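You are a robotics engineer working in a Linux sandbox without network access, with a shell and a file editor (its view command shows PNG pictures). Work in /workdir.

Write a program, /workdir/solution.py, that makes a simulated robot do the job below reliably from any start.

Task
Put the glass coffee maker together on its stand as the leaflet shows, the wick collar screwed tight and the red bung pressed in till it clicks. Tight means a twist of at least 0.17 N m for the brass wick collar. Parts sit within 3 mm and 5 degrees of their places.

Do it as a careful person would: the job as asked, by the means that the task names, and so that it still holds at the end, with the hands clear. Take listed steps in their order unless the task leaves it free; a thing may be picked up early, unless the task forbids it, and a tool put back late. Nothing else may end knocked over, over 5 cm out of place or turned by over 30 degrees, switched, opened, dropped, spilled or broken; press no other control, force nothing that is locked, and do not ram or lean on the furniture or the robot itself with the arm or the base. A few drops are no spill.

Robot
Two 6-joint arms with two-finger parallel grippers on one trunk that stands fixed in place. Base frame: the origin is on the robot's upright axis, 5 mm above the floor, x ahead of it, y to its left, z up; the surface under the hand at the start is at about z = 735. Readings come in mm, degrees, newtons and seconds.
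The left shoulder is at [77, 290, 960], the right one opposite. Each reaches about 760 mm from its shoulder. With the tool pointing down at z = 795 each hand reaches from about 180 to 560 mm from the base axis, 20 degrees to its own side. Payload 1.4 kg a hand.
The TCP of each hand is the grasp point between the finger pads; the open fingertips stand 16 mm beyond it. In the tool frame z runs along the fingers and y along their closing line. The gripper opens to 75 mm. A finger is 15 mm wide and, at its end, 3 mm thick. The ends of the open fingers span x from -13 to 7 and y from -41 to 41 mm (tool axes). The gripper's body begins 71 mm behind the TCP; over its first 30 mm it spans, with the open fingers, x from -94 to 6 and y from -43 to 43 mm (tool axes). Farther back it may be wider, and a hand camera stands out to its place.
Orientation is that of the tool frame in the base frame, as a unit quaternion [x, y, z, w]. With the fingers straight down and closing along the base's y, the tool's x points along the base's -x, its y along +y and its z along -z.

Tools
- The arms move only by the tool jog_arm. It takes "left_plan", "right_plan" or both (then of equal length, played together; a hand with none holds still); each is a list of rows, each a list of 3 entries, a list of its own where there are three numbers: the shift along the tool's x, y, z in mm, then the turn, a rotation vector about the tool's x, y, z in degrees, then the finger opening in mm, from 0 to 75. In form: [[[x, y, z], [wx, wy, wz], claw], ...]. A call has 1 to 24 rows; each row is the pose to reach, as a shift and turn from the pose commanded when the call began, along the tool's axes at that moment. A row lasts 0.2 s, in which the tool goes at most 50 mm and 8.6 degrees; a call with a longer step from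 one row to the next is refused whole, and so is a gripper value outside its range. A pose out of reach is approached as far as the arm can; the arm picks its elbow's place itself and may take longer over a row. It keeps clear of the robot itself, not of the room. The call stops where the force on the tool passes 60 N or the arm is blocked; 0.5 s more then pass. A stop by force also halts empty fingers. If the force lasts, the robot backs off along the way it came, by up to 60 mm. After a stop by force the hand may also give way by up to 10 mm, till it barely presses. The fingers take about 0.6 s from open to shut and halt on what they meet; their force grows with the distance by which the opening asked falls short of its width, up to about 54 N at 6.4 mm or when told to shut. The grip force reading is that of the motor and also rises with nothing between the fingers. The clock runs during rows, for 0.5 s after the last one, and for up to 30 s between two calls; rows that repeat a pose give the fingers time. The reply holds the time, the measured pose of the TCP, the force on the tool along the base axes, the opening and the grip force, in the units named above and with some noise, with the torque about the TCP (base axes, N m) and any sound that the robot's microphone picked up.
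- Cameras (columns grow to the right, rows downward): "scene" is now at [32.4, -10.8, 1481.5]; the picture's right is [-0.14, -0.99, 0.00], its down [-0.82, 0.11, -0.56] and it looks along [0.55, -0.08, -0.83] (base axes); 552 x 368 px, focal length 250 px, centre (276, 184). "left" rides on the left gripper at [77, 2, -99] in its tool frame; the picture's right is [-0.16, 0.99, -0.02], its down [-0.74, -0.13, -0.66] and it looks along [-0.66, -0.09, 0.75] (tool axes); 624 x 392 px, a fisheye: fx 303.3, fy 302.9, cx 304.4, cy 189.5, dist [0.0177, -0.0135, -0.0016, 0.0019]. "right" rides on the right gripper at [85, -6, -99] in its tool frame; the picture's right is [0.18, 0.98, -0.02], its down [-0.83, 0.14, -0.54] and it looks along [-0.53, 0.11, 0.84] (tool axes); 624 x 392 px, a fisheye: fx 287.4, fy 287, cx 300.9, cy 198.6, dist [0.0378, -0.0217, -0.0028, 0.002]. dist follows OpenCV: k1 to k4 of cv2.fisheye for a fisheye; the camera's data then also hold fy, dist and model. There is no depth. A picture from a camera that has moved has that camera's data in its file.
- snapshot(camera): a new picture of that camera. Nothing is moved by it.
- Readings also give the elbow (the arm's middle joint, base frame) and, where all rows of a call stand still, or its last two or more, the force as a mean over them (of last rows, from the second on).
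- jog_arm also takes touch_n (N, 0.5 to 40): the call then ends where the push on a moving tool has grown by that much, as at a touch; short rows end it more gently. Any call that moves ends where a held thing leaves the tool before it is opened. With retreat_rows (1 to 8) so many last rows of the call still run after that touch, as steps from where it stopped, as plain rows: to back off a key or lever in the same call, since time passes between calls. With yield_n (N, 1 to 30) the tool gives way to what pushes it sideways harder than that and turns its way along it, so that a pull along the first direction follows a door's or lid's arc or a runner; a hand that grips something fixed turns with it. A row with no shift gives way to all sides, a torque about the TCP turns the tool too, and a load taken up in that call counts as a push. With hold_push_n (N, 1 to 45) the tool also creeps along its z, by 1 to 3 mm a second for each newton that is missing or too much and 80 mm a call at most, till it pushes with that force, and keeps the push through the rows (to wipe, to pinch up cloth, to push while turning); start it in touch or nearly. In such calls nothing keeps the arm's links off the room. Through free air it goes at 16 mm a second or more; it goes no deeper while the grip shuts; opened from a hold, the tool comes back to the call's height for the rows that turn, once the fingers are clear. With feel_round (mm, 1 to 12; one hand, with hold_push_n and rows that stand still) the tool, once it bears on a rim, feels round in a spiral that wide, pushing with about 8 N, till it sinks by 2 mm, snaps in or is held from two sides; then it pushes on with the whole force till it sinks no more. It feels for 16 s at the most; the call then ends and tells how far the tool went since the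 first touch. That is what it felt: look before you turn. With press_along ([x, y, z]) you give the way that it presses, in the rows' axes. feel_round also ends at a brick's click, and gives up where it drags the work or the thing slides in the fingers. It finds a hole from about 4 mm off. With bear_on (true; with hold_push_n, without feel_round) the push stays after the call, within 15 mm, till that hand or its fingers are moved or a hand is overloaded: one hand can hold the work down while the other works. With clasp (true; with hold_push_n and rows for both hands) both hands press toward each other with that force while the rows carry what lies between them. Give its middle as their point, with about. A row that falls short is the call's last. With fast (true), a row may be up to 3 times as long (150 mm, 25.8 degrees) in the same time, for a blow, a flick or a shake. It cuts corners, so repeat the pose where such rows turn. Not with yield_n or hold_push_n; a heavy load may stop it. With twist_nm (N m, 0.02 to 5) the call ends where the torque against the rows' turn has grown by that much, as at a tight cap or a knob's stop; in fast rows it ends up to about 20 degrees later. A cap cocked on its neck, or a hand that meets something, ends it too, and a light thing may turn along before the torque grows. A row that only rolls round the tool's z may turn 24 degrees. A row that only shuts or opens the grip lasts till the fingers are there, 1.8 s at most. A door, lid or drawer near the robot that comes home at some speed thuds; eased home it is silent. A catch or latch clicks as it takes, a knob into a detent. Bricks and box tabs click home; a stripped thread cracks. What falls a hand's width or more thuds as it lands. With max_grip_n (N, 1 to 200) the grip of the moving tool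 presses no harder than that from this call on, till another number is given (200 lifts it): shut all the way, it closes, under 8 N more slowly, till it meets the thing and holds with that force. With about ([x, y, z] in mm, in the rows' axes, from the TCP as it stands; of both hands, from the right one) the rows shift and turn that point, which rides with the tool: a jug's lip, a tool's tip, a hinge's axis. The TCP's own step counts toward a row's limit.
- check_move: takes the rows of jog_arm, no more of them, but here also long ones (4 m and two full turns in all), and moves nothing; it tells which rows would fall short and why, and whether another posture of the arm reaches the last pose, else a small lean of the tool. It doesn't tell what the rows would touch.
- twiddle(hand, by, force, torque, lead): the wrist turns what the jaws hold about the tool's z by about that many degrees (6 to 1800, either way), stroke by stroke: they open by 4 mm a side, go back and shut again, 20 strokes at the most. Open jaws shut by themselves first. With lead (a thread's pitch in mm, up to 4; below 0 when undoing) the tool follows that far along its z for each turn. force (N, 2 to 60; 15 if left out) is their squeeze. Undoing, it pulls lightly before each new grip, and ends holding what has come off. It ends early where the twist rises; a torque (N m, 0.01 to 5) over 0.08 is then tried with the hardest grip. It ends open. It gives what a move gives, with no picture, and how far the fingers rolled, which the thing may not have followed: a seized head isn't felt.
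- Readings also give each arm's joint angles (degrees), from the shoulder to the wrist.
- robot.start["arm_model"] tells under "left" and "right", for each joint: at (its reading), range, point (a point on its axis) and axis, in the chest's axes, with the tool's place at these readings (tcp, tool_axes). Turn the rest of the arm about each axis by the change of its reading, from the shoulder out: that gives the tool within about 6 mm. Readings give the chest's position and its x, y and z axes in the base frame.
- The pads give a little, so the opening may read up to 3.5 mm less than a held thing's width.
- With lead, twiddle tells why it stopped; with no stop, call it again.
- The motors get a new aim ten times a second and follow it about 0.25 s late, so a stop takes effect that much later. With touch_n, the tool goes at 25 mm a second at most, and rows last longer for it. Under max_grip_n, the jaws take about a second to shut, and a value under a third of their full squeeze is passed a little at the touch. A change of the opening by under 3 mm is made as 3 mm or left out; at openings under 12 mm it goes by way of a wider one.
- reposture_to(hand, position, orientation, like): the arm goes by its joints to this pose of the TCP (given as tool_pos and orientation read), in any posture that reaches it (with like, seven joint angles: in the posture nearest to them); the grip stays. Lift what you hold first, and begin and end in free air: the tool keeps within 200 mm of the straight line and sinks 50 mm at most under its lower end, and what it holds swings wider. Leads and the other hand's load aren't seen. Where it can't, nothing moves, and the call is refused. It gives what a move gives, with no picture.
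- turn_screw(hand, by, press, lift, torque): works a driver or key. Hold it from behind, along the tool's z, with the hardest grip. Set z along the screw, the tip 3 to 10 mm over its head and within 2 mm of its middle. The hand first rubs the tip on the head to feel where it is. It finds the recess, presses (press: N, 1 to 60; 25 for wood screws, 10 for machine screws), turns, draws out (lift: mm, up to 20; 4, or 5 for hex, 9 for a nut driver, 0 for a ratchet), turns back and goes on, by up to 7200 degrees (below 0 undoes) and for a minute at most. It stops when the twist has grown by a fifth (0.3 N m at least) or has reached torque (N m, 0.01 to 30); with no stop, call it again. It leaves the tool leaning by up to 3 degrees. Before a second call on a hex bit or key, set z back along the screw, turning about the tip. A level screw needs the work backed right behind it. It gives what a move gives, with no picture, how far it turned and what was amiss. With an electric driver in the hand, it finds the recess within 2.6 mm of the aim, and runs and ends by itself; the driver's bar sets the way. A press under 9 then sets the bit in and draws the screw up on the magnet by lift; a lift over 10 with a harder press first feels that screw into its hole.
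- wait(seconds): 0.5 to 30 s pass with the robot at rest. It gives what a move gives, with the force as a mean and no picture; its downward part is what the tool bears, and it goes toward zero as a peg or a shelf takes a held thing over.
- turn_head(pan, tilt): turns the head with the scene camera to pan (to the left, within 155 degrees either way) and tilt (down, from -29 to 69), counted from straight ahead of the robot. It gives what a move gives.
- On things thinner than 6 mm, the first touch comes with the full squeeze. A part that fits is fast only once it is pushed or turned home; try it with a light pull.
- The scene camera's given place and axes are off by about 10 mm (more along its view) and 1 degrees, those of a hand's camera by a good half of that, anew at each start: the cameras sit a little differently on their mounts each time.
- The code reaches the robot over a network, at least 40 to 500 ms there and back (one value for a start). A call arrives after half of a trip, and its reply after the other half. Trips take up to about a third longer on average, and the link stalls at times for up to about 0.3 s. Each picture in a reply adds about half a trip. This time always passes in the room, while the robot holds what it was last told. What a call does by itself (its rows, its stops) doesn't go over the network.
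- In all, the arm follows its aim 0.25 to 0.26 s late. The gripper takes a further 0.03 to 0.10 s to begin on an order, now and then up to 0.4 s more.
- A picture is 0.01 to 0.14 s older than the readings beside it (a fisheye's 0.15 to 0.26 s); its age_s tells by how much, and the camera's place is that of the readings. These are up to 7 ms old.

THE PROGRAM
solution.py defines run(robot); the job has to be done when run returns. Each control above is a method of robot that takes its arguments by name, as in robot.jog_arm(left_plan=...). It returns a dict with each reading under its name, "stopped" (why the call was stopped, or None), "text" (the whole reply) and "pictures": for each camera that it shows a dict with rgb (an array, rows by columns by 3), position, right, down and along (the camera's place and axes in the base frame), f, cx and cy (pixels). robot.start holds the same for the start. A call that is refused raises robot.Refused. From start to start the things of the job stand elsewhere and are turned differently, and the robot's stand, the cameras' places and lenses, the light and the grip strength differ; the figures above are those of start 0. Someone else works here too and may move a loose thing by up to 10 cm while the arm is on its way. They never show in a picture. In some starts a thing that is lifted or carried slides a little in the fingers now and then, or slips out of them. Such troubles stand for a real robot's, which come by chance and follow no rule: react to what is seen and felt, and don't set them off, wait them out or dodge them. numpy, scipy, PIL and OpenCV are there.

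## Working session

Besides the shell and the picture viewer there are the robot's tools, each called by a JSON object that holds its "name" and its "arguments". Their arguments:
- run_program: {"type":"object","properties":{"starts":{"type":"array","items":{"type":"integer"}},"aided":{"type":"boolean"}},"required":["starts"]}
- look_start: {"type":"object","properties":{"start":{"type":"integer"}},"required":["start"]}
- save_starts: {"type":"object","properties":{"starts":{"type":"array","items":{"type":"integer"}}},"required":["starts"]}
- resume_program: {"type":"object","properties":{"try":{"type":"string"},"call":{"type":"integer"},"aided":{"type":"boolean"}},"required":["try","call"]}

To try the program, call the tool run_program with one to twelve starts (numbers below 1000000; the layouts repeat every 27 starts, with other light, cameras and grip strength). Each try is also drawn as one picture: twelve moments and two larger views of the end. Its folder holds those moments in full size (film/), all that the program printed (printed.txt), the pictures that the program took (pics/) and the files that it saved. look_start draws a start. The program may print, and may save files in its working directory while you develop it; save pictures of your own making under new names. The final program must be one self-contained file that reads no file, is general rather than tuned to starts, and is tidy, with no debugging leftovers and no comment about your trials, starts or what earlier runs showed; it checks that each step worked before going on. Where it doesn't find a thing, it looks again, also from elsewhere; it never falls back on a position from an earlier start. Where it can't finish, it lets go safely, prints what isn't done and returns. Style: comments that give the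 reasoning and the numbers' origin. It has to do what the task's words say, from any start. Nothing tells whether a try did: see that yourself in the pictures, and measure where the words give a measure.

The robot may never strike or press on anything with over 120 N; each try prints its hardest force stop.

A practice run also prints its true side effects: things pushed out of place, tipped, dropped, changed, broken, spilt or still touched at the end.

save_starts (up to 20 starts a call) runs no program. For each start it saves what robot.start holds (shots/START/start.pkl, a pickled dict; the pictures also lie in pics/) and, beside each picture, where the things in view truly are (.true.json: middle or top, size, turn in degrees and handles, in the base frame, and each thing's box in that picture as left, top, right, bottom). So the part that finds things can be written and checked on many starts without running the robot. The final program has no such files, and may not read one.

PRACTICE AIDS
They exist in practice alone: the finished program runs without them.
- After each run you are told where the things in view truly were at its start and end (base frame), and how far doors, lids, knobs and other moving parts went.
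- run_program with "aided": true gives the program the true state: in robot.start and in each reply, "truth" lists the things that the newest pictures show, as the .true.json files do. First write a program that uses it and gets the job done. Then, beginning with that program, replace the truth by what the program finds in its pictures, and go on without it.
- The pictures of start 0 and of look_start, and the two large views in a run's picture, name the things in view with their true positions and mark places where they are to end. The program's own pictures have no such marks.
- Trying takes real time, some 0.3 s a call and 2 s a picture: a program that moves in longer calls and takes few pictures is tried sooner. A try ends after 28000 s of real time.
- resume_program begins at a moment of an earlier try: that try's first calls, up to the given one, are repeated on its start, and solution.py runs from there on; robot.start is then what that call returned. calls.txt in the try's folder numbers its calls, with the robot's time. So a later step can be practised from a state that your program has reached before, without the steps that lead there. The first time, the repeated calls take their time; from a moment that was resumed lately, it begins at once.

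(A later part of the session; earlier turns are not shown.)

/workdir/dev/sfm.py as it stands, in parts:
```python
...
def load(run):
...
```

```bash
cd /workdir && cat src/85_handle.py
```

```text
# ----------------------------------------------------------------- handling

# How each part is held: the height above its foot and the depth along the tool's z at which the
# pads meet it, its width there, the opening for the approach, the squeeze (N; glass and rubber get little),
# the lift that frees it, and the hand's pitches, best first. Steep hands don't reach high or far;
# flat ones, beyond 50 degrees, have their camera on the table when they take a low part.
Hold = namedtuple("Hold", "height depth width opening squeeze lift pitches")
HOLDS = {
    "collar": Hold(11.0, 8, 30.0, 52, 200, 35, (0, 15, 30, 42)),
    "burner": Hold(14.0, 8, 52.0, 75, 30, 35, (25, 12, 38, 0, 46)),
    "lamp": Hold(40.0, 8, 30.0, 46, 200, 35, (50, 56, 40, 25, 0)),
    "globe": Hold(107.0, 2, 42.4, 68, 30, 35, (50, 40, 58, 66, 74)),
    "bung": Hold(23.5, 8, 43.0, 66, 9, 35, (36, 44, 26, 50, 15)),
    "funnel": Hold(146.0, 4, 72.0, 75, 25, 118, (70, 78, 86, 62)),    # low, so that the fingers' edges miss the wider rim
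    "rod": Hold(91.0, 8, 13.2, 30, 25, 48, (44, 50, 56, 62, 68)),
    "lid": Hold(27.0, 8, 22.0, 46, 25, 35, (44, 50, 36, 25)),
}
# Where each part goes: onto which other, the height of its foot in that one's frame when home,
# how much higher it is when its tip is level with the mouth, and the height above which the other's
# edges belong to that mouth; all of these follow from the shapes. Then the push (N) that beds it
# down, and by how many degrees it leans on arrival, because a flatter hand reaches higher.
Seat = namedtuple("Seat", "host height entry mouth push lean")
SEATS = {
    "collar": Seat("burner", 35.0, 3.0, 20.0, 4, 0),
    "lamp": Seat("stand", Stand.PLATE_TOP, 0.0, 12.0, 0, 0),
    "globe": Seat("stand", 75.5, 8.5, 12.0, 2, 0),
    "bung": Seat("globe", 110.5, 14.5, 92.0, 7, 0),
    "funnel": Seat("bung", -73.3, 100.0, 14.0, 3, 0),
    "rod": Seat("funnel", 86.5, 105.5, 140.0, 0, 22),
    "lid": Seat("funnel", 185.4, 6.6, 140.0, 0, 8),
}
RACK_SEATS = {name: Seat(post, RACK_FOOT[name], SHAPES[post].height - RACK_FOOT[name], SHAPES[post].height / 2, 0, 0)
              for name, post in RACK_POSTS.items()}
HOVER = 20.0    # how far above the mouth a part arrives
Plan = namedtuple("Plan", "score hand pitch")


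def hosts(name):
    """The parts that bear this one when it is home, from the top down."""
    return (SEATS[name].host, *hosts(SEATS[name].host)) if name in SEATS else ()


def neighbours(name, seat):
    """The parts that this one comes near in a seat."""
    return (seat.host, *hosts(seat.host)) + ("rod",) * (name == "lid")


def hold_for(name, pitch):
    """The lamp's collar can only be had from above; from other sides it is taken by its body."""
    return HOLDS["burner" if name == "lamp" and not -12 < pitch < 66 else name]


def nominal_grip(name, pitch):
    """The part's pose in the tool frame when it is taken as intended."""
    hold, R = hold_for(name, pitch), hand_axes(0, pitch)
    # Fingers that come from below reach up past that spot, so theirs lies lower.
    return inverse(pose((hold.height - 9 * max(R[2, 2], 0)) * UP - hold.depth * R[:, 2], R))


@lru_cache(maxsize=None)
def can_hold(name, pitch):
    """Whether the fingers, at this pitch, meet no wider part of the thing first."""
    fingers = gripper_points(round(hold_for(name, pitch).width))
    return SHAPES[name].distance(apply(inverse(nominal_grip(name, pitch)), fingers)).min() > -1.5


def backed(T, distance):
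    return shifted(T, -distance * T[:3, 2])


class Berth(namedtuple("Berth", "position rise lean touching hands pitches tilt heading", defaults=(0, 0, (), HANDS, None, 0, None))):
    """A place for a part's foot; how high above it the part must be able to come, and its lean there;
    the things that it and the fingers may come near; and the hands and pitches that will do. A part
    that lies has a tilt, and a heading toward which its top points unless that is left to the hand."""

    def tool(self, grip, yaw, height=0.0):
        """The tool's pose, at that yaw, that has the held part so high above the place."""
        side = np.copysign(1, grip_pitch(grip))    # a tilted part is always held from its upper side
        yaw = yaw if self.heading is None else self.heading + 180 * (side < 0)
        tilt = side * self.tilt - self.lean * max(height, 0) / max(self.rise, 1)
        R = turn([0, 0, yaw]) @ turn([0, tilt, 0]) @ turn([0, 0, -hand_yaw(inverse(grip))])
        return pose(self.position + height * UP, R) @ inverse(grip)

    def offsets(self):
        """The hand's yaws that are worth trying, from the arm's own direction. A part is laid down
        across that direction, since only sideways does the wrist lean far enough both ways to right it."""
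        return [0] if self.heading is not None else [90, -90] if TOPPLING < self.tilt < 180 else sorted(range(-90, 91, 15), key=abs)


def flat_berth(position, **options):
    """For leaving a part on something flat: it comes in along the fingers, to just above it."""
    return Berth(position + 6 * UP, **options)


class Handler:
    """Taking parts, putting them down and fitting them together."""

    def __init__(self, rig, sight):
        self.rig, self.sight, self.world = rig, sight, rig.world
        self.missed = []    # the tool's poses in which the part in question could not be had

    # ---- planning

    def stance(self, hand, name, grip, berth, later=False):
        """Score and yaw of the best heading for a hand to have a part at a berth, or (-inf, None).

        For later, it doesn't count what the hand holds and where the other arm is now.
        """
        rig, opening, best = self.rig, hold_for(name, grip_pitch(grip)).opening, (-np.inf, None)
        radial, touching = bearing(berth.position - rig.models[hand].base), ("table", name, *berth.touching, *HANDS * later)
        for offset in berth.offsets():
            T = berth.tool(grip, radial + offset)
            postures = [rig.solve(hand, T)]
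            for other in (berth.tool(grip, radial + offset, berth.rise), backed(T, 60)):
                postures.append(None if postures[-1] is None else rig.solve(hand, other, postures[0]))
            if postures[-1] is None:
                continue
            room = min(rig.clearance(hand, joints, opening, touching, bare=later) for joints in postures)
            score = min(room, 20) + min(*map(rig.models[hand].slack, postures), 14) - abs(offset) / 15
            score -= 12 * sum(apart(T, missed)[0] < 8 and apart(T, missed)[1] < 3 for missed in self.missed)
            if room > 3 and score > best[0]:
                best = (score, radial + offset)
            if best[0] > 33 - abs(offset) / 15:
                break
        return best

    def on_host(self, name, T):
        return name not in ("burner", "lamp") and SEATS[name].host in self.world.places and np.linalg.norm(T[:3, 3] - self.home(name)) < 30

    def source(self, name, T=None):
        """The berth from which a part is taken. If it leans a little, the spot where the pads meet it counts."""
        T, hold = self.world.places[name] if T is None else T, HOLDS[name]
        touching = neighbours(name, SEATS[name]) if self.on_host(name, T) else ()
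        if TOPPLING < lean(T) < 165:
            return Berth(T[:3, 3], 35, touching=touching, tilt=lean(T), heading=bearing(T[:3, 2]))
        foot = apply(T, hold.height * UP) - np.copysign(hold.height, T[2, 2]) * UP
        return Berth(foot, hold.lift, touching=touching, tilt=180 * (T[2, 2] < 0))

    def plan(self, name, source, goal):
        """The best hand and pitch with which to carry a part from one berth to another, or None."""
        plans = [Plan(-np.inf, "", 0)]
        for hand, (rank, pitch) in product(goal.hands, enumerate(goal.pitches or HOLDS[name].pitches)):
            if can_hold(name, pitch) and all(plan.score < 34 - 1.5 * rank for plan in plans):
                grip = nominal_grip(name, pitch)
                score = self.stance(hand, name, grip, source, later=True)[0]
                score = min(score, self.stance(hand, name, grip, goal, later=True)[0]) if score > -np.inf else score
                plans.append(Plan(score - 1.5 * rank, hand, pitch))
        return max(plans) if max(plans).score > -np.inf else None

    def free_spots(self, name, around):
        """Places on the table with room for a part, the nearest to a point first."""
        world, radius = self.world, SHAPES[name].radius
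        inland = PLOT * ndimage.distance_transform_edt(world.top) > radius + 15
        spots = PLOTS[::5, ::5][inland[::5, ::5]] + world.table * UP
        spots = spots[(np.abs(spots - [420, 0, 0])[:, :2] <= [120, 340]).all(1)]    # where a steep hand reaches
        room = np.array([world.clearance(spot[None] + 10 * UP, ignore=("table", name)) for spot in spots]) - radius
        cost = np.linalg.norm((spots - around)[:, :2], axis=1) - 3 * np.minimum(room, 55)
        return [spots[n] for n in np.argsort(cost) if room[n] > 22]

    def free_berths(self, name, around):
        """Berths on the table for a part, from upright to upside down."""
        spots = self.free_spots(name, np.array([380, np.clip(around[1], -250, 250), 0]))[:48:4]
        for tilt in sorted({*RESTS[name], max(RESTS[name][0], TOPPLING - 8)}):
            yield from (flat_berth(np.r_[spot[:2], resting(name, spot, tilt)[2, 3]], tilt=tilt) for spot in spots)

    def stopover(self, name, goal, reaches):
        """A free berth that passes a test and from which some hand can take the part on to the goal."""
        for spot in self.free_spots(name, goal.position * [0.85, 0.7, 1])[::3] if name not in RACK_FOOT else ():
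            if reaches(flat_berth(spot)) and self.plan(name, self.source(name, pose(spot)), goal):
                return flat_berth(spot)
        raise Trouble(f"no hand can bring the {name} to its place")

    # ---- taking and leaving

    def holder(self, name):
        return next((hand for hand, load in self.rig.loads.items() if load[0] == name), None)

    def close_on(self, hand, name, grip, yaw, backs=(25, 0)):
        """Bring the open fingers round a part and shut them. False if it is not there."""
        rig, hold = self.rig, hold_for(name, grip_pitch(grip))
        # Each look is from nearer and leaves less way to go by dead reckoning.
        for back in backs:
            if not self.sight.confirm(name, [rig.look(hand)]):
                return False
            rig.settle(hand, backed(self.source(name).tool(grip, yaw), back), min(1.2 + back / 10, (hold.opening - hold.width) / 3.5))
        rig.span[hand] = rig.grip(hand, 0, max_grip_n=hold.squeeze)
        if not (-12 if name == "bung" else -4.5) < rig.span[hand] - hold.width < 2:    # the pads give by up to 3.5 mm, rubber more
            return False
        grip = inverse(rig.tool(hand)) @ self.world.places.pop(name)
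        grip = spun(grip, hand_yaw(inverse(grip)))               # its y along the closing line
        grip[1, 3] -= apply(grip, hold.height * UP)[1]           # the pads have centred it
        rig.loads[hand] = name, grip
        self.world.loose.discard(name)
        return True

    def pick(self, name, plan):
        """Take a part and lift it, unless it or a neighbour turns out to be elsewhere."""
        rig, hold, hand = self.rig, hold_for(name, plan.pitch), plan.hand
        self.sight.rest(OTHER[hand])
        grip, source = nominal_grip(name, plan.pitch), self.source(name)
        yaw = self.stance(hand, name, grip, source)[1]
        if yaw is None:
            return
        self.missed.append(source.tool(grip, yaw))
        rig.travel(hand, rig.solve(hand, backed(source.tool(grip, yaw), 60), rig.solve(hand, source.tool(grip, yaw))))
        rig.grip(hand, hold.opening)
        if not self.sight.review(hand, source.tool(grip, yaw)[:3, 3], but=name):
            return
        if not self.close_on(hand, name, grip, yaw):
            rig.grip(hand, hold.opening)
            rig.move(hand, backed(source.tool(grip, yaw), 60), pace=8)
            self.sight.check(name, hand)
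            return
        self.missed.clear()
        rig.lift(hand, shifted(rig.tool(hand), source.rise * UP))
        self.sight.measure_grip(hand)

    def release(self, hand):
        """Let go and back out along the fingers."""
        rig, name = self.rig, self.rig.loads[hand][0]
        rig.relax(hand)
        self.world.places[name] = rig.held(hand)
        del rig.loads[hand]
        rig.grip(hand, np.clip(rig.span[hand] + 16, HOLDS[name].opening, OPEN))
        rig.move(hand, backed(rig.tool(hand), 60), pace=8)

    def bring(self, hand, berth):
        """Carry the held part to where it comes in to a berth; returns the hand's yaw there.

        Before a seat it stops short for a look, since a part that has slid down would strike the seat.
        """
        rig = self.rig
        self.sight.rest(OTHER[hand])
        for short in (60, 0) if berth.rise else (0,):
            name, grip = rig.loads[hand]
            yaw = self.stance(hand, name, grip, berth)[1]
            if yaw is None:
                raise Trouble(f"no room to put the {name} down")
            target = backed(berth.tool(grip, yaw, berth.rise), short if berth.rise else 55)
            joints = rig.solve(hand, target, rig.solve(hand, berth.tool(grip, yaw)))
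            if not short or joints is not None and rig.clearance(hand, joints) > 12:
                rig.travel(hand, joints)
                self.sight.measure_grip(hand)
        return yaw

    def set_down(self, hand, berth, yaw):
        rig, (name, grip) = self.rig, self.rig.loads[hand]
        rig.settle(hand, berth.tool(grip, yaw))
        # The arm is soft: an aim 2.5 mm too low presses with less than a newton.
        rig.move(hand, berth.tool(grip, yaw, -8.5), pace=2.5, free=False)
        self.release(hand)
        if berth.tilt < TOPPLING:
            self.world.places[name] = pose([*self.world.places[name][:2, 3], self.world.table if berth.tilt else berth.position[2] - 6])

    def put(self, hand, berth):
        """Leave the held part on the table, unless something has been moved near the berth."""
        name = self.rig.loads[hand][0]
        yaw = self.bring(hand, berth)
        if self.sight.review(hand, berth.position):
            self.set_down(hand, berth, yaw)
            self.world.loose.add(name)
            if berth.tilt or not self.sight.confirm(name, [self.rig.look(hand)]):
                self.sight.check(name, hand)

    def put_back(self, hand):
        """Return the held part to the rack."""
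        name = self.rig.loads[hand][0]
        self.insert(hand, RACK_SEATS[name])
        self.release(hand)
        self.world.places[name] = pose(self.home(name, RACK_SEATS[name]))

    def turn_over(self, name):
        """Stand a fallen part up, or else lay it down so that the next go can."""
        source = self.source(name)
        for berth in self.free_berths(name, source.position):
            elsewhere = np.linalg.norm(berth.position - source.position) > 50
            if (-10 if elsewhere else 10) < source.tilt - berth.tilt < 115:
                # At best the hand leans as far one way to take it as the other way to leave it.
                pitches = [side * ((source.tilt + berth.tilt) / 2 + more) for more in sorted(range(-48, 49, 8), key=abs) for side in (1, -1)]
                plan = self.plan(name, source, berth._replace(pitches=pitches))
                if plan:
                    self.pick(name, plan)
                    return self.put(plan.hand, berth) if self.holder(name) else None
        raise Trouble(f"no hand can stand the {name} up again")

    def fetch(self, name, goal):
        """Get a part into a hand that can take it to the goal, by way of a stopover if none can at once."""
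        for _ in range(10):
            hand = self.holder(name)
            if hand:
                self.sight.rest(OTHER[hand])
                grip = self.rig.loads[hand][1]
                suits = hand in goal.hands and (not goal.pitches or np.abs(np.subtract(goal.pitches, grip_pitch(grip))).min() < 7)
                # A part that has slid so far that the lift did not free it needs a new grip.
                suits = suits and not (name in RACK_SEATS and self.has_entered(hand, RACK_SEATS[name]))
                if suits and self.stance(hand, name, grip, goal)[1] is not None:
                    return hand
                if name in RACK_SEATS:
                    self.put_back(hand)
                else:
                    self.put(hand, self.stopover(name, goal, lambda berth: self.stance(hand, name, grip, berth)[1] is not None))
                continue
            self.sight.step_back()
            source = self.source(name)
            plan = self.plan(name, source, goal)
            if source.tilt and not plan:
                self.turn_over(name)
            else:
                self.pick(name, plan or self.plan(name, source, self.stopover(name, goal, lambda berth: self.plan(name, source, berth))))
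        raise Trouble(f"cannot get hold of the {name}")

    # ---- fitting

    def home(self, name, seat=None):
        """Where the part's foot is in a seat: its own, if none is given."""
        seat = seat or SEATS[name]
        return apply(self.world.places[seat.host], seat.mouth * UP) + (seat.height - seat.mouth) * UP

    def seat_berth(self, name, seat=None, **options):
        seat = seat or SEATS[name]
        return Berth(self.home(name, seat), seat.entry + HOVER, seat.lean, neighbours(name, seat), **options)

    def has_entered(self, hand, seat):
        """Whether the held part's stem is down in the seat."""
        tip = self.rig.held(hand)[:3, 3] - self.home(self.rig.loads[hand][0], seat)
        return seat.entry > 20 and np.hypot(*tip[:2]) < 12 and tip[2] < seat.entry - 4

    def line_up(self, hand, seat, yaw):
        """Hold the part just over the mouth, measured against it with the other hand's camera and its own."""
        rig, name = self.rig, self.rig.loads[hand][0]
        berth, spread, sway = self.seat_berth(name, seat), 3.0, 1.0 if SHAPES[name].height > 50 else 0.5
        mouth = berth.position + seat.entry * UP
        views = self.sight.watch(OTHER[hand], [mouth, mouth + 25 * UP], through=berth.touching)
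        for attempt in range(4):
            fit = self.sight.relate(name, rig.held(hand), [spread, spread, spread / 2, sway, sway, 0], seat,
                                    views + [rig.look(hand)], HOLDS[name].height / 2 * UP)
            if not is_good(fit):
                raise Trouble(f"cannot see the {name} over the {seat.host}")
            grip = inverse(rig.tool(hand)) @ fit.T
            rig.loads[hand] = name, grip
            if attempt and np.linalg.norm((fit.T[:3, 3] - berth.position)[:2]) < 1.3:
                return
            rig.settle(hand, berth.tool(grip, yaw, seat.entry + 5), 0.8, grip[:3, 3])
            views, spread = [rig.look(OTHER[hand])], 1.0

    def enter(self, hand, seat, yaw):
        """Get the held part's tip into the mouth. What lands on the rim instead holds the soft arm up."""
        rig, name = self.rig, self.rig.loads[hand][0]
        berth, inside = self.seat_berth(name, seat), max(seat.entry - 7, -1)
        rig.settle(hand, berth.tool(rig.loads[hand][1], yaw, seat.entry + 10), 2.5)
        for _ in range(3):
            self.line_up(hand, seat, yaw)
            rig.ease(hand, berth.tool(rig.loads[hand][1], yaw, inside), rows=10)
            if (rig.held(hand)[:3, 3] - berth.position)[2] < inside + 4:
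                return
            rig.move(hand, shifted(rig.tool(hand), 8 * UP), pace=3)
        raise Trouble(f"the {name} does not find the way into the {seat.host}")

    def insert(self, hand, seat):
        """Bring the held part to a seat and lower it in."""
        rig, berth = self.rig, self.seat_berth(self.rig.loads[hand][0], seat)
        if self.has_entered(hand, seat):
            return self.lower(hand, seat, hand_yaw(rig.tool(hand)))
        yaw = self.bring(hand, berth)
        if not self.sight.review(hand, berth.position):
            raise Trouble("something was moved")
        load = rig.loads[hand]
        try:
            self.enter(hand, seat, yaw)
            self.sight.rest(OTHER[hand])
            self.lower(hand, seat, yaw)
        except Trouble:
            # Lining up books the arm's own error at this posture to the grip, where it must not stay.
            if hand in rig.loads:
                rig.loads[hand] = load
            raise

    def lower(self, hand, seat, yaw):
        """Let the part that has entered a seat down all the way."""
        rig, (name, grip) = self.rig, self.rig.loads[hand]
        berth, fingers = self.seat_berth(name, seat), gripper_points(round(HOLDS[name].opening))
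        # The fingers that hold the rod come down on the funnel's rim before the rod is quite home.
        lowest = next((height for height in range(0, 30) if name != "rod" or
                       self.world.clearance(apply(berth.tool(grip, yaw, height), fingers)) > 2.5), 30)
        for height in sorted({max(seat.entry - depth, lowest) for depth in (20, 55, 110)}, reverse=True):
            rig.move(hand, berth.tool(grip, yaw, height), pace=3.5, free=False)
            if height == 0 and seat.push:
                self.bear(hand, berth.tool(grip, yaw), seat.push, apply(grip, HOLDS[name].height * UP))
            if (rig.held(hand)[:3, 3] - berth.position)[2] > height + 6:
                rig.lift(hand, berth.tool(grip, yaw, berth.rise))
                raise Trouble(f"the {name} sticks in the {seat.host}")

    def bear(self, hand, T, push, point):
        """Push down for a moment."""
        for force in (*np.linspace(0, push, int(push / 4) + 2)[1:], 0):
            self.rig.follow(hand, [T], 8, -force * UP, point)

    def is_home(self, name, hand):
        """Whether a part that has been let go sits well within the 3 mm and 5 degrees that are allowed."""
        seat, home = SEATS[name], pose(self.home(name))
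        mouth, pivot = home[:3, 3] + max(seat.entry, 10) * UP, max(seat.entry, 10) * UP
        self.world.places[name], views = home, [self.rig.look(hand)]
        for watcher in (OTHER[hand], hand, None):
            fit = self.sight.relate(name, home, [2, 2, 2.5, 2, 2, 0], seat, views, pivot)
            miss = np.maximum(middle(name, fit.T) - middle(name, home), [-np.inf, -np.inf, 0])    # it cannot be too deep
            if is_good(fit) and np.linalg.norm(miss) < 2.6 and lean(fit.T) < 4:
                return True
            if watcher:
                views += self.sight.watch(watcher, [mouth], through=(name, *hosts(name)))
        self.world.places[name] = fit.T
        return False
```

```bash
cd /workdir && cat src/90_job.py src/95_run.py
```

```text
# ------------------------------------------------------------------- the job

COLLAR_FOOT = 30.5     # above the burner's, when it is screwed down
STROKE = 106.0         # the wrist rolls 118 degrees either way
THREAD = 1150.0        # the collar seats after three turns
TABLE_PRESS = 22.0     # N; the table then holds the burner with 0.1 N m, twice what the thread runs with
TIGHT = 0.35           # N m; 0.17 are asked, and the reading is good to about 0.06
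BUNG_PRESS = 53.0      # N; a push fit may take 42, friction costs a few, and the robot stops at 60
TRIES = 5
FINGERTIP = np.array([0.0, 0.0, 14.2])


class Job:
    """The leaflet's steps."""

    def __init__(self, robot):
        self.world = World()
        self.rig = Rig(robot, self.world)
        self.sight = Sight(self.rig)
        self.handler = Handler(self.rig, self.sight)
        self.returnable = set(RACK_SEATS)

    # ---- the wick collar

    def can_screw(self, hand, spot, spare=0):
        """Whether the hand, pointing down, can roll all the way round a burner at this spot."""
        rig, radial = self.rig, bearing(spot - self.rig.models[hand].base)
        for yaw in np.linspace(-STROKE, STROKE, 9):
            joints = rig.solve(hand, Berth(spot).tool(nominal_grip("lamp", 0), radial + yaw), slack=4 + spare / 3)
            if joints is None or rig.clearance(hand, joints, HOLDS["lamp"].opening, ("burner", "collar", "lamp", "table")) < 14 + spare:
                return False
        return 275 + spare < np.linalg.norm((spot - rig.models[hand].base)[:2]) < 425 - spare

    def workplace(self, name):
        """Have the burner stand where a hand can screw it; returns that hand."""
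        handler, places = self.handler, self.world.places
        collar = self.rig.held(handler.holder("collar")) if handler.holder("collar") else places.get("collar", places.get(name))
        hands = sorted(HANDS, key=lambda hand: -SIDE[hand] * collar[1, 3])
        for _ in range(4):
            self.sight.step_back()
            stands = name in places and lean(places[name]) < 5 and places[name][2, 3] < self.world.table + 8
            if stands and self.can_screw(hands[0], places[name][:3, 3]):
                return hands[0]
            for hand in list(self.rig.loads):
                if self.rig.loads[hand][0] != name:
                    self.lay_aside(hand)
            spots = handler.free_spots(name, np.array([380, 200 * SIDE[hands[0]], 0]))
            spot = next((spot for spot in spots if self.can_screw(hands[0], spot, spare=10)), None)
            if spot is None:
                hands.reverse()
            else:
                handler.put(handler.fetch(name, flat_berth(spot)), flat_berth(spot))
        raise Trouble("no room to screw the collar on")

    def start_collar(self):
        hand = self.workplace("burner")
        self.handler.fetch("collar", self.handler.seat_berth("collar", hands=(hand,), pitches=(0,)))
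        if not self.can_screw(hand, self.world.places["burner"][:3, 3]):
            raise Trouble("something was moved into the way")
        self.handler.insert(hand, SEATS["collar"])
        self.run_down(hand, THREAD)

    def roll(self, hand, berth, grip, yaw, pace, press=0.0):
        """Roll the hand about the collar to a yaw (from the arm's own direction)."""
        rig, radial = self.rig, bearing(berth.position - self.rig.models[hand].base)
        start = wrap(hand_yaw(rig.tool(hand)) - radial)
        yaws = radial + np.linspace(start, yaw, int(abs(yaw - start) / 8) + 2)[1:]
        if not rig.follow(hand, [berth.tool(grip, yaw) for yaw in yaws], pace, -press * UP, (0, 0, HOLDS["collar"].depth)):
            raise Trouble("the hand was stopped while it turned the collar")
        return start - yaw

    def run_down(self, hand, angle):
        """Turn the held collar down its thread, pressing so that the table holds the burner."""
        rig, world, handler = self.rig, self.world, self.handler
        while True:
            berth, grip = Berth(rig.held(hand)[:3, 3]), rig.loads[hand][1]
            for press in (TABLE_PRESS / 2, TABLE_PRESS):
                rig.follow(hand, [berth.tool(grip, hand_yaw(rig.tool(hand)))], 15, -press * UP, (0, 0, HOLDS["collar"].depth))
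            angle -= self.roll(hand, berth, grip, -STROKE, 28, TABLE_PRESS)
            self.roll(hand, berth, grip, -STROKE, 15)
            del rig.loads[hand]
            rig.grip(hand, HOLDS["lamp"].opening)
            # From here on the two count as one; the collar is at most 4.5 mm higher than that shape has it.
            world.places.pop("burner", None)
            world.loose.discard("burner")
            world.places["lamp"] = pose(np.r_[berth.position[:2], world.table])
            world.loose.add("lamp")
            berth, grip = Berth(world.places["lamp"][:3, 3] + 2 * UP), nominal_grip("lamp", 0)
            yaw = STROKE if angle > 0 else 0
            self.roll(hand, berth, grip, yaw, 36)
            rig.adapt(hand)
            if not handler.close_on(hand, "lamp", grip, hand_yaw(rig.tool(hand)), backs=(2,)):
                raise Trouble("lost the collar while turning it")
            if angle <= 0:
                return

    def meeting(self, hand):
        """Where this hand can hold the lamp in the air by its collar while the other takes its body
        from the side: the berth, this hand's yaw, and the other's grip and yaw."""
        rig, other, best = self.rig, OTHER[hand], (-np.inf,)
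        R = hand_axes(0, 90)
        side_grip = inverse(pose(11 * UP - 6 * R[:, 2], R))
        for x, y, height in product((340, 370, 400), (90, 130, 170, 210), (150, 175, 200)):
            berth = Berth(np.array([x, y * SIDE[hand], self.world.table + height]))
            across = bearing(berth.position - rig.models[other].base)
            T = berth.tool(side_grip, across)
            postures = [(other, rig.solve(other, T)), (other, rig.solve(other, backed(T, 70)))]
            postures += [(hand, rig.solve(hand, berth.tool(rig.loads[hand][1], across + yaw))) for yaw in self.air_stroke(hand)]
            if all(joints is not None for _, joints in postures):
                room, safe = (min(rig.clearance(arm, joints, touching=HANDS, wary=wary) for arm, joints in postures) for wary in (False, True))
                score = min(room, 30) + np.clip(safe, 0, 10) + min(*(rig.models[arm].slack(joints) for arm, joints in postures), 12) - height / 50
                best = max(best, (score, berth, across), key=lambda option: option[0]) if room > 12 else best
        if len(best) == 1:
            raise Trouble("no room for both hands at the burner")
        return best[1], best[2], side_grip

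    @staticmethod
    def air_stroke(hand):
        """First and last yaw, from that of the other hand, between which the grippers clear each other."""
        return (10, -60) if hand == "left" else (60, -10)

    def twist(self, hand):
        """The torque about the vertical on the hand, as a mean of several readings."""
        return np.mean([self.rig.call("wait", seconds=0.5)[hand + "_wrist_torque"][2] for _ in range(4)])

    def lift_lamp(self):
        """Lift the burner by its collar with a hand that points down; returns that hand."""
        rig, world, handler = self.rig, self.world, self.handler
        hand = handler.holder("lamp")
        if hand is None or abs(grip_pitch(rig.loads[hand][1])) > 8:
            hand = self.workplace("lamp")
            handler.fetch("lamp", Berth(world.places["lamp"][:3, 3], 35, hands=(hand,), pitches=(0,)))
        self.sight.rest(OTHER[hand])
        self.sight.rise(hand, world.table + 85)
        view, held = rig.look(hand), rig.held(hand)
        lifted, left = (self.sight.fit("burner", T, [2, 2, 2, 0, 0, 0], [view]) for T in (held, pose([*held[:2, 3], world.table])))
        if is_good(left) and left.share > lifted.share:
            rig.loads[hand] = "collar", rig.loads[hand][1] @ pose(COLLAR_FOOT * UP)
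            world.places["burner"] = left.T
            world.loose.add("burner")
            raise Trouble("the collar has not caught its thread")
        self.sight.measure_grip(hand)
        return hand

    def take_body(self, hand, side_grip, across):
        """Shut this hand on the body of the burner that hangs from the other."""
        rig, lamp = self.rig, self.rig.held(OTHER[hand])
        for back in (30, 0):
            fit = self.sight.fit("lamp", lamp, [3, 3, 3, 1, 1, 0], [rig.look(hand)])
            if not is_good(fit):
                raise Trouble("the second hand cannot see the burner")
            lamp = fit.T
            rig.settle(hand, backed(Berth(lamp[:3, 3]).tool(side_grip, across), back), 1.5 + back / 10)
        if abs(rig.grip(hand, 0, max_grip_n=40) - HOLDS["burner"].width) > 4:
            raise Trouble("the second hand missed the burner")

    def stroke(self, hand, berth, yaw, last):
        """Turn the collar in small steps up to the last yaw. True as soon as the twist that is felt says tight."""
        rig, grip, felt = self.rig, self.rig.loads[hand][1], 0.0
        while yaw > last:
            # Against a hard stop the two wrists' springs build up 0.09 N m a degree.
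            yaw -= 4 if felt < TIGHT / 2 else 1.5
            rig.follow(hand, [berth.tool(grip, yaw)], 12)
            felt = rig.reply[hand + "_wrist_torque"][2]
            if felt > TIGHT - 0.05 and self.twist(hand) > TIGHT:
                rig.follow(hand, [berth.tool(grip, hand_yaw(rig.tool(hand)) + 2)], 10)
                return True
        return False

    def wrench(self, hand, first, last):
        """Turn the collar stroke after stroke while the other hand holds the burner."""
        rig, load, berth = self.rig, self.rig.loads[hand], Berth(self.rig.held(hand)[:3, 3])
        for _ in range(int(THREAD / (first - last)) + 2):
            if self.stroke(hand, berth, first, last):
                return
            del rig.loads[hand]
            try:
                rig.grip(hand, HOLDS["lamp"].opening)
                rig.move(hand, berth.tool(load[1], first), pace=30)
                rig.settle(hand, berth.tool(load[1], first), 2)
            finally:
                rig.loads[hand] = load
                rig.grip(hand, 0)
        raise Trouble("the collar does not get tight")

    def screw_collar(self):
        rig = self.rig
        if "lamp" not in self.world.places and not self.handler.holder("lamp"):
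            self.start_collar()
        hand = self.lift_lamp()
        berth, across, side_grip = self.meeting(hand)
        other, grip, (first, last) = OTHER[hand], rig.loads[hand][1], across + np.array(self.air_stroke(hand))
        rig.travel(hand, rig.solve(hand, berth.tool(grip, first)))
        if not self.sight.review(hand, berth.position - 130 * UP):    # the other hand's camera hangs that low
            raise Trouble("something was moved")
        rig.grip(other, OPEN)
        rig.travel(other, rig.solve(other, backed(berth.tool(side_grip, across), 70)))
        try:
            self.take_body(other, side_grip, across)
            self.wrench(hand, first, last)
        finally:
            rig.grip(other, OPEN)
            rig.move(other, backed(rig.tool(other), 70))

    # ---- the burner

    def guide(self, distance):
        """A point of the guide's middle line on the plate, so far before the ring's middle."""
        return apply(self.world.places["stand"], [-distance, 0, Stand.PLATE_TOP])

    def place_lamp(self):
        """Stand the lamp in the mouth of the guide: nearer than 50 mm the fingers would meet the ring."""
        rig, handler = self.rig, self.handler
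        hand = handler.fetch("lamp", flat_berth(self.guide(52), pitches=(50, 56)))
        yaw = handler.bring(hand, flat_berth(self.guide(52)))
        if not (self.sight.review(hand, self.guide(52), but="stand") and self.sight.confirm("stand", [rig.look(hand)])):
            raise Trouble("something was moved")
        handler.set_down(hand, flat_berth(self.guide(52)), yaw)
        self.world.loose.discard("stand")

    def pusher(self, R, distance):
        """The tool's pose with these axes whose shut fingertips touch a lamp so far before its place."""
        lamp, ahead = self.guide(distance), self.world.places["stand"][:3, 0]
        T = pose(lamp - 26 * ahead + 13 * UP - R @ FINGERTIP, R)
        for _ in range(3):
            T = shifted(T, SHAPES["lamp"].distance(apply(T, gripper_points(0)) - lamp).min() * ahead)
        return T

    def push_stance(self, distance):
        """The hand and axes for the push. Only a gripper turned on its side fits between table and ring."""
        rig, options = self.rig, []
        for hand, yaw, pitch, roll in product(HANDS, range(-45, 46, 15), (40, 48, 56), (-90, -70, 70, 90)):
            R = hand_axes(bearing(self.world.places["stand"][:3, 0]) + yaw, pitch) @ turn([0, 0, roll])
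            first, last = self.pusher(R, distance + 8), self.pusher(R, -2)
            natural = rig.solve(hand, first @ pose(axes=turn([0, 0, -roll])), slack=-8)
            postures = [None if natural is None else rig.solve(hand, first, natural + [0, 0, 0, 0, 0, -roll])]
            for T in (last, backed(first, 50)):
                postures.append(None if postures[-1] is None else rig.solve(hand, T, postures[0]))
            if postures[-1] is not None:
                room = min(rig.clearance(hand, joints, 0, ("lamp",)) for joints in postures)
                score = 2 * min(room, 10) + min(*map(rig.models[hand].slack, postures), 12) - abs(yaw) / 6
                options += [(score, hand, R, postures[-1])] * (room > 4)
        if not options:
            raise Trouble("no hand can push the burner in")
        return max(options, key=lambda option: option[0])[1:]

    def slide_lamp(self):
        rig, world, handler = self.rig, self.world, self.handler

        def distance():
            return -apply(inverse(world.places["stand"]), world.places["lamp"][:3, 3])[0]

        if "lamp" in world.loose or handler.holder("lamp"):
            self.place_lamp()
        self.sight.step_back()
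        hand, R, posture = self.push_stance(distance())
        rig.grip(hand, 0, max_grip_n=20)
        rig.travel(hand, posture)
        if not self.sight.review(hand, self.guide(110)):
            raise Trouble("something was moved")
        view = rig.look(hand)
        if not (self.sight.confirm("stand", [view]) and self.sight.confirm("lamp", [view])):
            raise Trouble("cannot see the burner on the stand")
        first = self.pusher(R, distance() + 8)
        rig.settle(hand, first)
        rig.move(hand, self.pusher(R, -2), pace=2.5, free=False)
        # The burner slides with about half a newton; three times that is still too little to move the stand.
        rig.follow(hand, [self.pusher(R, 0)], 2.5, 1.5 * world.places["stand"][:3, 0], FINGERTIP)
        rig.move(hand, self.pusher(R, 30), pace=6)
        rig.move(hand, backed(rig.tool(hand), 30), pace=8)
        if not handler.is_home("lamp", hand):
            raise Trouble("the burner is not under the ring")

    # ---- the glassware

    def make_way(self):
        """Bring the bung and the lid forward if the glassware, once on the stand, would shut the hands off from them."""
        handler, places = self.handler, self.world.places
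        for name in ("bung", "lid"):
            self.withdraw()
            present = dict(places)
            try:
                for part in hosts(name)[-2::-1]:
                    places[part] = pose(handler.home(part))
                goal = handler.seat_berth(name)
                if handler.plan(name, handler.source(name), goal):
                    continue
                berth = handler.stopover(name, goal, lambda berth: True)
            finally:
                places.update(present)
            handler.put(handler.fetch(name, berth), berth)
        self.withdraw()

    def assemble(self, name):
        handler, T = self.handler, self.world.places.get(name)
        if T is not None and handler.on_host(name, T):    # an earlier try has left it there
            hand = self.sight.watcher(T[:3, 3])
            self.sight.check(name, hand)
            if handler.on_host(name, self.world.places[name]) and handler.is_home(name, hand):
                return
        hand = handler.holder(name)
        if not (hand and handler.has_entered(hand, SEATS[name])):
            hand = handler.fetch(name, handler.seat_berth(name))
        handler.insert(hand, SEATS[name])
        handler.release(hand)
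        if name != "bung" and not handler.is_home(name, hand):
            raise Trouble(f"the {name} does not sit right")

    def press_bung(self):
        """Press on the bung's top with both fingertips, harder and harder, till it snaps in."""
        rig, world = self.rig, self.world
        self.sight.step_back()
        world.places["bung"] = pose(self.handler.home("bung"))
        top, tip = apply(world.places["bung"], SHAPES["bung"].height * UP), FINGERTIP + [5.5, 0, 0]
        hand = min(HANDS, key=lambda hand: np.linalg.norm(top - rig.models[hand].base))
        # The steeper the hand, the less the push bends its soft wrist.
        steepest = (hand_axes(bearing(top - rig.models[hand].base), pitch) for pitch in range(10, 50, 3))
        R = next((R for R in steepest if rig.solve(hand, pose(top + 25 * UP - R @ tip, R)) is not None), None)
        if R is None:
            raise Trouble("the bung is out of reach")
        rig.grip(hand, 27)    # the tips then stand midway between the bung's hole and its edge
        above = pose(top + 25 * UP - R @ tip, R)
        rig.travel(hand, rig.solve(hand, above))
        for height in (9, 4):
            if not self.sight.confirm("bung", [rig.look(hand)]):
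                raise Trouble("cannot see the bung in the globe's neck")
            T = pose(apply(world.places["bung"], SHAPES["bung"].height * UP) - R @ tip, R)
            rig.settle(hand, shifted(T, height * UP))
        rig.move(hand, shifted(T, -2 * UP), pace=2, free=False)
        T, model = rig.tool(hand), rig.models[hand]
        for force in np.arange(BUNG_PRESS % 4 + 4, BUNG_PRESS + 1, 4):
            # An aim that is 200 mm ahead of the tool counts as a blocked arm, except in a held push.
            aim, options = model.chain(rig.aim[hand])[0], {}
            if apart(aim, model.chain(rig.motors[hand])[0])[0] > 150:
                options = dict(hold_push_n=float(min(force, 45)), press_along=(-aim[2, :3]).tolist())
                rig.aim_unsure[hand] = True
            if not rig.follow(hand, [T], 14, -force * UP, tip, **options) or "snap" in rig.heard:
                break
        rig.follow(hand, [T], 20)
        for share in (0.4, 1, 1):
            rig.move(hand, between(T, above, share), pace=6, free=rig.tool(hand)[2, 3] > T[2, 3] + 3)
        if "snap" not in rig.heard:
            raise Trouble("the bung has not clicked")
        if not self.handler.is_home("bung", hand):
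            raise Trouble("the bung does not sit right")

    # ---- the whole

    def lay_aside(self, hand):
        """Put the held part down safely: back into the rack, or onto a free spot of the table."""
        rig, handler, (name, grip) = self.rig, self.handler, self.rig.loads[hand]
        if name in self.returnable:
            self.returnable.remove(name)    # should this fail, the next try takes the table
            return handler.put_back(hand)
        for berth in handler.free_berths(name, rig.held(hand)[:3, 3]):
            if handler.stance(hand, name, grip, berth)[1] is not None:
                return handler.put(hand, berth)
        raise Trouble(f"no room to put the {name} down")

    def follow_fall(self, name):
        """Expect a part that has slipped out where it would be if it fell straight down."""
        world, below = self.world, self.world.places[name][:2, 3]
        seated = name not in ("burner", "lamp") and SEATS[name].host in world.places and np.linalg.norm(self.handler.home(name)[:2] - below) < 12
        if name in RACK_SEATS and world.in_rack(name):
            world.places[name] = pose(self.handler.home(name, RACK_SEATS[name]))
        elif seated:
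            world.places[name] = pose(self.handler.home(name))
        else:
            on_plate = SHAPES["stand"].distance(apply(inverse(world.places["stand"]), [[*below, world.table + 5]]))[0] < 0
            world.places[name] = resting(name, np.r_[below, world.table + Stand.PLATE_TOP * on_plate], RESTS[name][0])
            world.loose.add(name)

    def recover(self, trouble):
        """Get back to a state from which a step can be tried again."""
        rig = self.rig
        if isinstance(trouble, Dropped):
            self.follow_fall(trouble.name)
        for hand in HANDS:
            if hand not in rig.loads and rig.opening[hand] == 0 and rig.width(hand) > 3:
                rig.relax(hand)
                rig.grip(hand, min(rig.width(hand) + 20, OPEN))
            if hand in rig.loads:
                self.sight.measure_grip(hand)
                name = rig.loads[hand][0]
                if name in RACK_SEATS and any(self.handler.has_entered(hand, seats[name]) for seats in (SEATS, RACK_SEATS)):
                    return    # it has slid down into the seat, and is best let down further
            rig.back_off(hand)
        if isinstance(trouble, Dropped):
            self.sight.step_back()
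            self.sight.check(trouble.name)
        self.sight.refresh()

    def attempt(self, text, step):
        """Do a step, with some more tries if it goes wrong. False if it cannot be done."""
        trouble = None
        for _ in range(TRIES):
            try:
                if trouble:
                    self.recover(trouble)
                step()
                return True
            except (Trouble, self.rig.robot.Refused) as error:
                trouble = error
                print(f"{text}: {error}")
        return False

    def withdraw(self):
        for hand in HANDS:
            if hand in self.rig.loads:
                self.lay_aside(hand)
            if hand in self.rig.loads:
                raise Trouble("something was moved")
        self.sight.step_back()

    def steps(self):
        return [("Finding the parts", self.sight.survey),
                ("Screwing the wick collar tight", self.screw_collar),
                ("Sliding the burner under the ring", self.slide_lamp),
                ("Making way for the glassware", self.make_way),
                ("Setting the globe into the ring", lambda: self.assemble("globe")),
                ("Setting the bung into the globe", lambda: self.assemble("bung")),
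                ("Pressing the bung in", self.press_bung),
                ("Putting the funnel through the bung", lambda: self.assemble("funnel")),
                ("Putting the filter rod into the funnel", lambda: self.assemble("rod")),
                ("Putting the lid on", lambda: self.assemble("lid"))]


def run(robot):
    job = Job(robot)
    steps = job.steps()
    while steps and job.attempt(*steps[0]):
        steps.pop(0)
    job.attempt("Clearing the hands", job.withdraw)
    print("Not done: " + "; ".join(text for text, _ in steps) + "." if steps else "The coffee maker is put together.")
```

```bash
cd /workdir && cat > dev/endrel.py <<'E'
import pickle,glob,sys,numpy as np
np.set_printoptions(precision=1,suppress=True)
for pre in sys.argv[1:]:
  for run in sorted(glob.glob('runs/'+pre+'*')):
    try: d=pickle.load(open(run+'/state_step9.pkl','rb'))
    except Exception as e: continue
    t=d['truth'];a=np.radians(t['stand']['yaw']+90);c=np.array(t['stand']['centre'][:2])+12.1*np.array([np.cos(a),np.sin(a)])
    P={n:np.array(t[n]['centre'][:2])-c for n in ('burner','globe','bung','funnel','rod','lid')}
    print(run[5:],'bur',P['burner'],'glo',P['globe'],'fun',P['funnel'],'lid',P['lid'],'lid-fun',P['lid']-P['funnel'],'%.1f'%np.linalg.norm(P['lid']-P['funnel']), 'c',c)
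E
python3 dev/endrel.py 03; awk 'length>120' src/*.py | wc -l; awk 'length>130' src/*.py | wc -l; python3 -m pyflakes --version; python3 -m pylint --version; python3 -m black --version; tail -40 runs/039_start29/dbg.txt
```

```text
037_start27 bur [0.8 1.5] glo [ 0.8 -0.5] fun [-0.2 -1.5] lid [ 0.8 -1.5] lid-fun [1. 0.] 1.0 c [ 532.2 -134.5]
037_start28 bur [ 1.  -1.9] glo [ 0.  -0.9] fun [ 0.  -0.9] lid [ 0.  -1.9] lid-fun [ 0. -1.] 1.0 c [ 512.  -153.1]
037_start30 bur [ 0.4 -1.5] glo [ 0.4 -0.5] fun [ 0.4 -0.5] lid [0.4 0.5] lid-fun [0. 1.] 1.0 c [500.6  14.5]
037_start32 bur [0.1 1.1] glo [-0.9  0.1] fun [-0.9  0.1] lid [-0.9 -0.9] lid-fun [ 0. -1.] 1.0 c [492.9 -99.1]
037_start33 bur [0.9 0.6] glo [-0.1 -1.4] fun [-0.1 -1.4] lid [ 0.9 -2.4] lid-fun [ 1. -1.] 1.4 c [525.1   1.4]
037_start35 bur [0.2 0.9] glo [ 0.2 -0.1] fun [-0.8 -0.1] lid [ 0.2 -1.1] lid-fun [ 1. -1.] 1.4 c [ 497.8 -107.9]
037_start37 bur [-0.4 -1.1] glo [-0.4 -0.1] fun [-0.4 -0.1] lid [ 0.6 -0.1] lid-fun [1. 0.] 1.0 c [496.4 -15.9]
038_start29 bur [0.9 0.4] glo [-0.1 -0.6] fun [-0.1 -0.6] lid [ 0.9 -1.6] lid-fun [ 1. -1.] 1.4 c [540.1 -95.4]
039_start29 bur [ 1.9 -0.6] glo [-0.1 -0.6] fun [-1.1 -0.6] lid [-0.1 -2.6] lid-fun [ 1. -2.] 2.2 c [540.1 -95.4]
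039_start32 bur [0.1 1.1] glo [0.1 0.1] fun [-0.9  0.1] lid [-0.9  0.1] lid-fun [0. 0.] 0.0 c [492.9 -99.1]
039_start37 bur [-0.4 -1.1] glo [-0.4 -0.1] fun [-0.4 -0.1] lid [-0.4 -1.1] lid-fun [ 0. -1.] 1.0 c [496.4 -15.9]
039_start38 bur [ 0.1 -0.1] glo [ 0.1 -0.1] fun [ 1.1 -0.1] lid [1.1 0.9] lid-fun [0. 1.] 1.0 c [503.9  57.1]
039_start39 bur [ 0.4 -0.7] glo [0.4 0.3] fun [ 1.4 -0.7] lid [ 1.4 -0.7] lid-fun [0. 0.] 0.0 c [514.6 -34.3]
039_start40 bur [-0.  -1.5] glo [ 1.  -0.5] fun [1.  0.5] lid [ 2.  -0.5] lid-fun [ 1. -1.] 1.4 c [478.  100.5]
039_start58 bur [0.7 0.6] glo [ 0.7 -0.4] fun [ 0.7 -0.4] lid [ 1.7 -0.4] lid-fun [1. 0.] 1.0 c [490.3  -1.6]
039_start61 bur [ 0.6 -1.2] glo [0.6 0.8] fun [-0.4 -0.2] lid [-1.4  0.8] lid-fun [-1.  1.] 1.4 c [508.4 -74.8]
039_start63 bur [ 0.3 -0.9] glo [ 0.3 -0.9] fun [-0.7 -0.9] lid [-0.7 -1.9] lid-fun [ 0. -1.] 1.0 c [502.7  16.9]
75
22
575 1035s >measure_grip right
     fit lid      [577] d [ 0.2  0.1 -0.3] rot [ 0.   0.2 -0. ] share 0.84 n 395
     fit lid      [577] d [ 0.2  0.1 -0.4] rot [ 0.   0.2 -0. ] share 0.84 n 396
   grip None [ 488.  -113.8 1090.3] lean 7.7 | true [490.0, -112.0] foot 1087.0 tilt 8
578 1038s >measure_grip right
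     fit lid      [580] d [-0.1 -0.   0.2] rot [ 0.  -0.1 -0. ] share 0.82 n 399
     fit lid      [580] d [-0.1 -0.1  0.2] rot [-0.  -0.1  0. ] share 0.83 n 396
   grip None [ 533.5  -94.5 1054.1] lean 7.7 | true [536.0, -93.0] foot 1052.0 tilt 8
580 1040s >review right [ 534.2  -95.4 1027.7]
580 1040s >enter right Seat(host='funnel', height=185.4, entry=6.6, mouth=140.0, push=0, lean=8) 23.34864057167231
581 1042s >line_up right Seat(host='funnel', height=185.4, entry=6.6, mouth=140.0, push=0, lean=8) 23.34864057167231
581 1042s >watch left
     fit ^funnel  [584] d [10.3 -4.8 -1.3] rot [ 0.  0. -0.] share 0.60 n 250
     fit ^funnel  [584] d [ 1.4 -0.6 -0.6] rot [ 0.  0. -0.] share 0.52 n 257
     fit ^funnel  [584] d [ 1.8  0.3 -0.7] rot [ 0.  0. -0.] share 0.51 n 257
     fit ^funnel  [587] d [-0.1 -6.8 -1.2] rot [0. 0. 0.] share 0.72 n 357
     fit ^funnel  [587] d [-0.6 -5.1 -1.1] rot [ 0.  0. -0.] share 0.73 n 357
     fit ^funnel  [587] d [ 0.7 -4.4 -1. ] rot [ 0.  0. -0.] share 0.74 n 359
     fit ^funnel  [589] d [ 1.4 -2.5 -0.8] rot [ 0.  0. -0.] share 0.51 n 393
     fit ^funnel  [589] d [ 1.4 -2.5 -0.8] rot [ 0.  0. -0.] share 0.51 n 393
     fit ^funnel  [589] d [ 0.4  0.2 -0.2] rot [ 0.  0. -0.] share 0.52 n 392
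     fit lid      [584, 589, 587] d [-1.2  2.4  0.8] rot [-0. -0. -0.] share 0.79 n 794
     fit ^funnel  [593] d [-0.3 -6.  -1.1] rot [0. 0. 0.] share 0.57 n 357
     fit ^funnel  [593] d [-0.9 -4.1 -0.9] rot [ 0.  0. -0.] share 0.57 n 358
     fit ^funnel  [593] d [ 0.8 -4.2 -0.9] rot [0. 0. 0.] share 0.58 n 357
     fit ^funnel  [595] d [ 1.4 -2.7 -0.7] rot [ 0.  0. -0.] share 0.52 n 371
     fit ^funnel  [595] d [ 1.5 -2.7 -0.7] rot [0. 0. 0.] share 0.52 n 371
     fit ^funnel  [595] d [ 0.2  0.1 -0.1] rot [0. 0. 0.] share 0.53 n 371
     fit lid      [595, 593] d [-0.1  0.  -0.2] rot [-0.  0.  0.] share 0.84 n 617
   ease in lid [ 0.3 -1.2  0.7] | true [540.0, -98.0] foot 1031.0 tilt 0
597 1074s >lower right Seat(host='funnel', height=185.4, entry=6.6, mouth=140.0, push=0, lean=8) 23.34864057167231
598 1074s >release right
601 1079s >is_home lid right
     fit ^funnel  [603] d [ 2.5 -1.3 -2. ] rot [0. 0. 0.] share 0.70 n 156
     fit ^funnel  [603] d [ 2.4 -1.4 -1.9] rot [0. 0. 0.] share 0.69 n 157
     fit ^funnel  [603] d [ 1.7  0.9 -1.1] rot [0. 0. 0.] share 0.69 n 156
     fit lid      [603] d [ 0.1 -1.9  0. ] rot [-0.1  0.1 -0. ] share 0.83 n 249
   home True | true [540.0, -98.0] foot 1031.0 tilt 0
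== mark step9 call 603
   time 1080.3
python3.13: No module named pyflakes
python3.13: No module named pylint
python3.13: No module named black
```

```bash
cd /workdir && for r in runs/03[789]_*; do if [ -f $r/state_step9.pkl ]; then echo "$r $(grep 'ease in lid' $r/dbg.txt | tail -1 | cut -c1-36) | $(grep 'fit lid' $r/dbg.txt | tail -1 | cut -c18-50) | fun: $(grep -B1 'home True' $r/dbg.txt | grep 'fit funnel' | tail -1| cut -c18-80)"; fi; done
```

```text
runs/037_start27    ease in lid [-0.3  0.4  0.9] | tr |  [627] d [-0.2 -0.  -0.2] rot [-0 | fun:  [533] d [0.6 0.2 1.6] rot [-0.4  0.2 -0. ] share 0.78 n 349
runs/037_start28    ease in lid [ 1.1 -0.2 -0.3] | tr |  [578] d [ 0.4 -0.7 -0.8] rot [-0 | fun:  [486] d [0.3 0.5 2.3] rot [-0.4  0.4 -0. ] share 0.80 n 306
runs/037_start30    ease in lid [1.  0.1 0.2] | true  |  [628] d [ 0.5  0.2 -1.1] rot [ 0 | fun:  [492] d [-0.6  0.   1.3] rot [ 0.   0.5 -0. ] share 0.69 n 312
runs/037_start32    ease in lid [-0.1 -0.3  0.7] | tr |  [785] d [-0.4 -0.6  0. ] rot [-0 | fun:  [699] d [0.4 0.2 1.5] rot [-0.7  0.2 -0. ] share 0.77 n 294
runs/037_start33    ease in lid [ 0.9 -0.2  1.2] | tr |  [571] d [ 0.1 -0.3 -1.7] rot [-1 | fun:  [473, 476, 479] d [-0.6 -0.6 -1.3] rot [-0.2  0.7 -0. ] share 
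runs/037_start35    ease in lid [ 0.2 -0.2  1.8] | tr |  [634] d [ 0.3 -0.7 -0.7] rot [-0 | fun:  [535, 538, 541] d [-0.8 -0.5  0.9] rot [-0.5  0.2 -0. ] share 
runs/037_start37    ease in lid [ 0.1 -0.9  0.4] | tr |  [747] d [ 0.9 -0.4 -0.6] rot [-0 | fun:  [519, 522, 525] d [-0.9 -1.1  0.9] rot [-0.7  0.8 -0. ] share 
runs/038_start29    ease in lid [ 0.6 -0.4  1.1] | tr |  [752] d [ 0.6 -1.2  0. ] rot [ 0 | fun:  [661] d [0.8 0.4 1.7] rot [-0.3  0.4 -0. ] share 0.66 n 340
runs/039_start29    ease in lid [ 0.3 -1.2  0.7] | tr |  [603] d [ 0.1 -1.9  0. ] rot [-0 | fun:  [509] d [-0.8 -0.8  1.1] rot [-0.2  0.2  0. ] share 0.64 n 311
runs/039_start32    ease in lid [0.1 0.4 2.5] | true  |  [642] d [-0.5  0.5 -0.1] rot [-0 | fun:  [542] d [0.7 0.6 1.7] rot [-0.6 -0.  -0. ] share 0.78 n 297
runs/039_start37    ease in lid [ 1.  -0.9  1.9] | tr |  [641] d [ 0.6 -0.1 -1. ] rot [-0 | fun:  [530, 527, 534] d [0.2 0.2 1.1] rot [ 0.2 -0.2  0. ] share 0.6
runs/039_start38    ease in lid [ 1.2 -0.2  0.6] | tr |  [668] d [ 0.9  0.2 -1.1] rot [-0 | fun:  [560] d [-0.4  0.1  0.7] rot [-0.4  0.4 -0. ] share 0.71 n 317
runs/039_start39    ease in lid [-0.5  0.6  1.1] | tr |  [621] d [ 0.2  0.7 -0.8] rot [ 0 | fun:  [526] d [0.7 0.2 1.8] rot [-0.4  0.4 -0. ] share 0.81 n 294
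runs/039_start40    ease in lid [ 0.3 -0.5  0.1] | tr |  [629] d [ 0.9 -0.7 -0.2] rot [-0 | fun:  [533] d [-1.2 -0.2  1.2] rot [-0.2  0.1 -0. ] share 0.74 n 337
runs/039_start58    ease in lid [ 0.9 -0.2  0.2] | tr |  [645] d [-0.4 -0.8 -1.3] rot [ 1 | fun:  [546] d [1.3 0.8 1.7] rot [-0.4  0.   0. ] share 0.74 n 315
runs/039_start61    ease in lid [ 0.6 -0.6  0.6] | tr |  [594] d [-0.2  1.1 -1.1] rot [-0 | fun:  [484] d [-1.  -0.4  1.1] rot [-0.2  0.2 -0. ] share 0.70 n 300
runs/039_start63    ease in lid [-0.8  0.1  0.9] | tr |  [645] d [-0.  -0.7 -0.9] rot [-0 | fun:  [546] d [0.5 0.7 1.7] rot [-0.4 -0.   0. ] share 0.71 n 342
```

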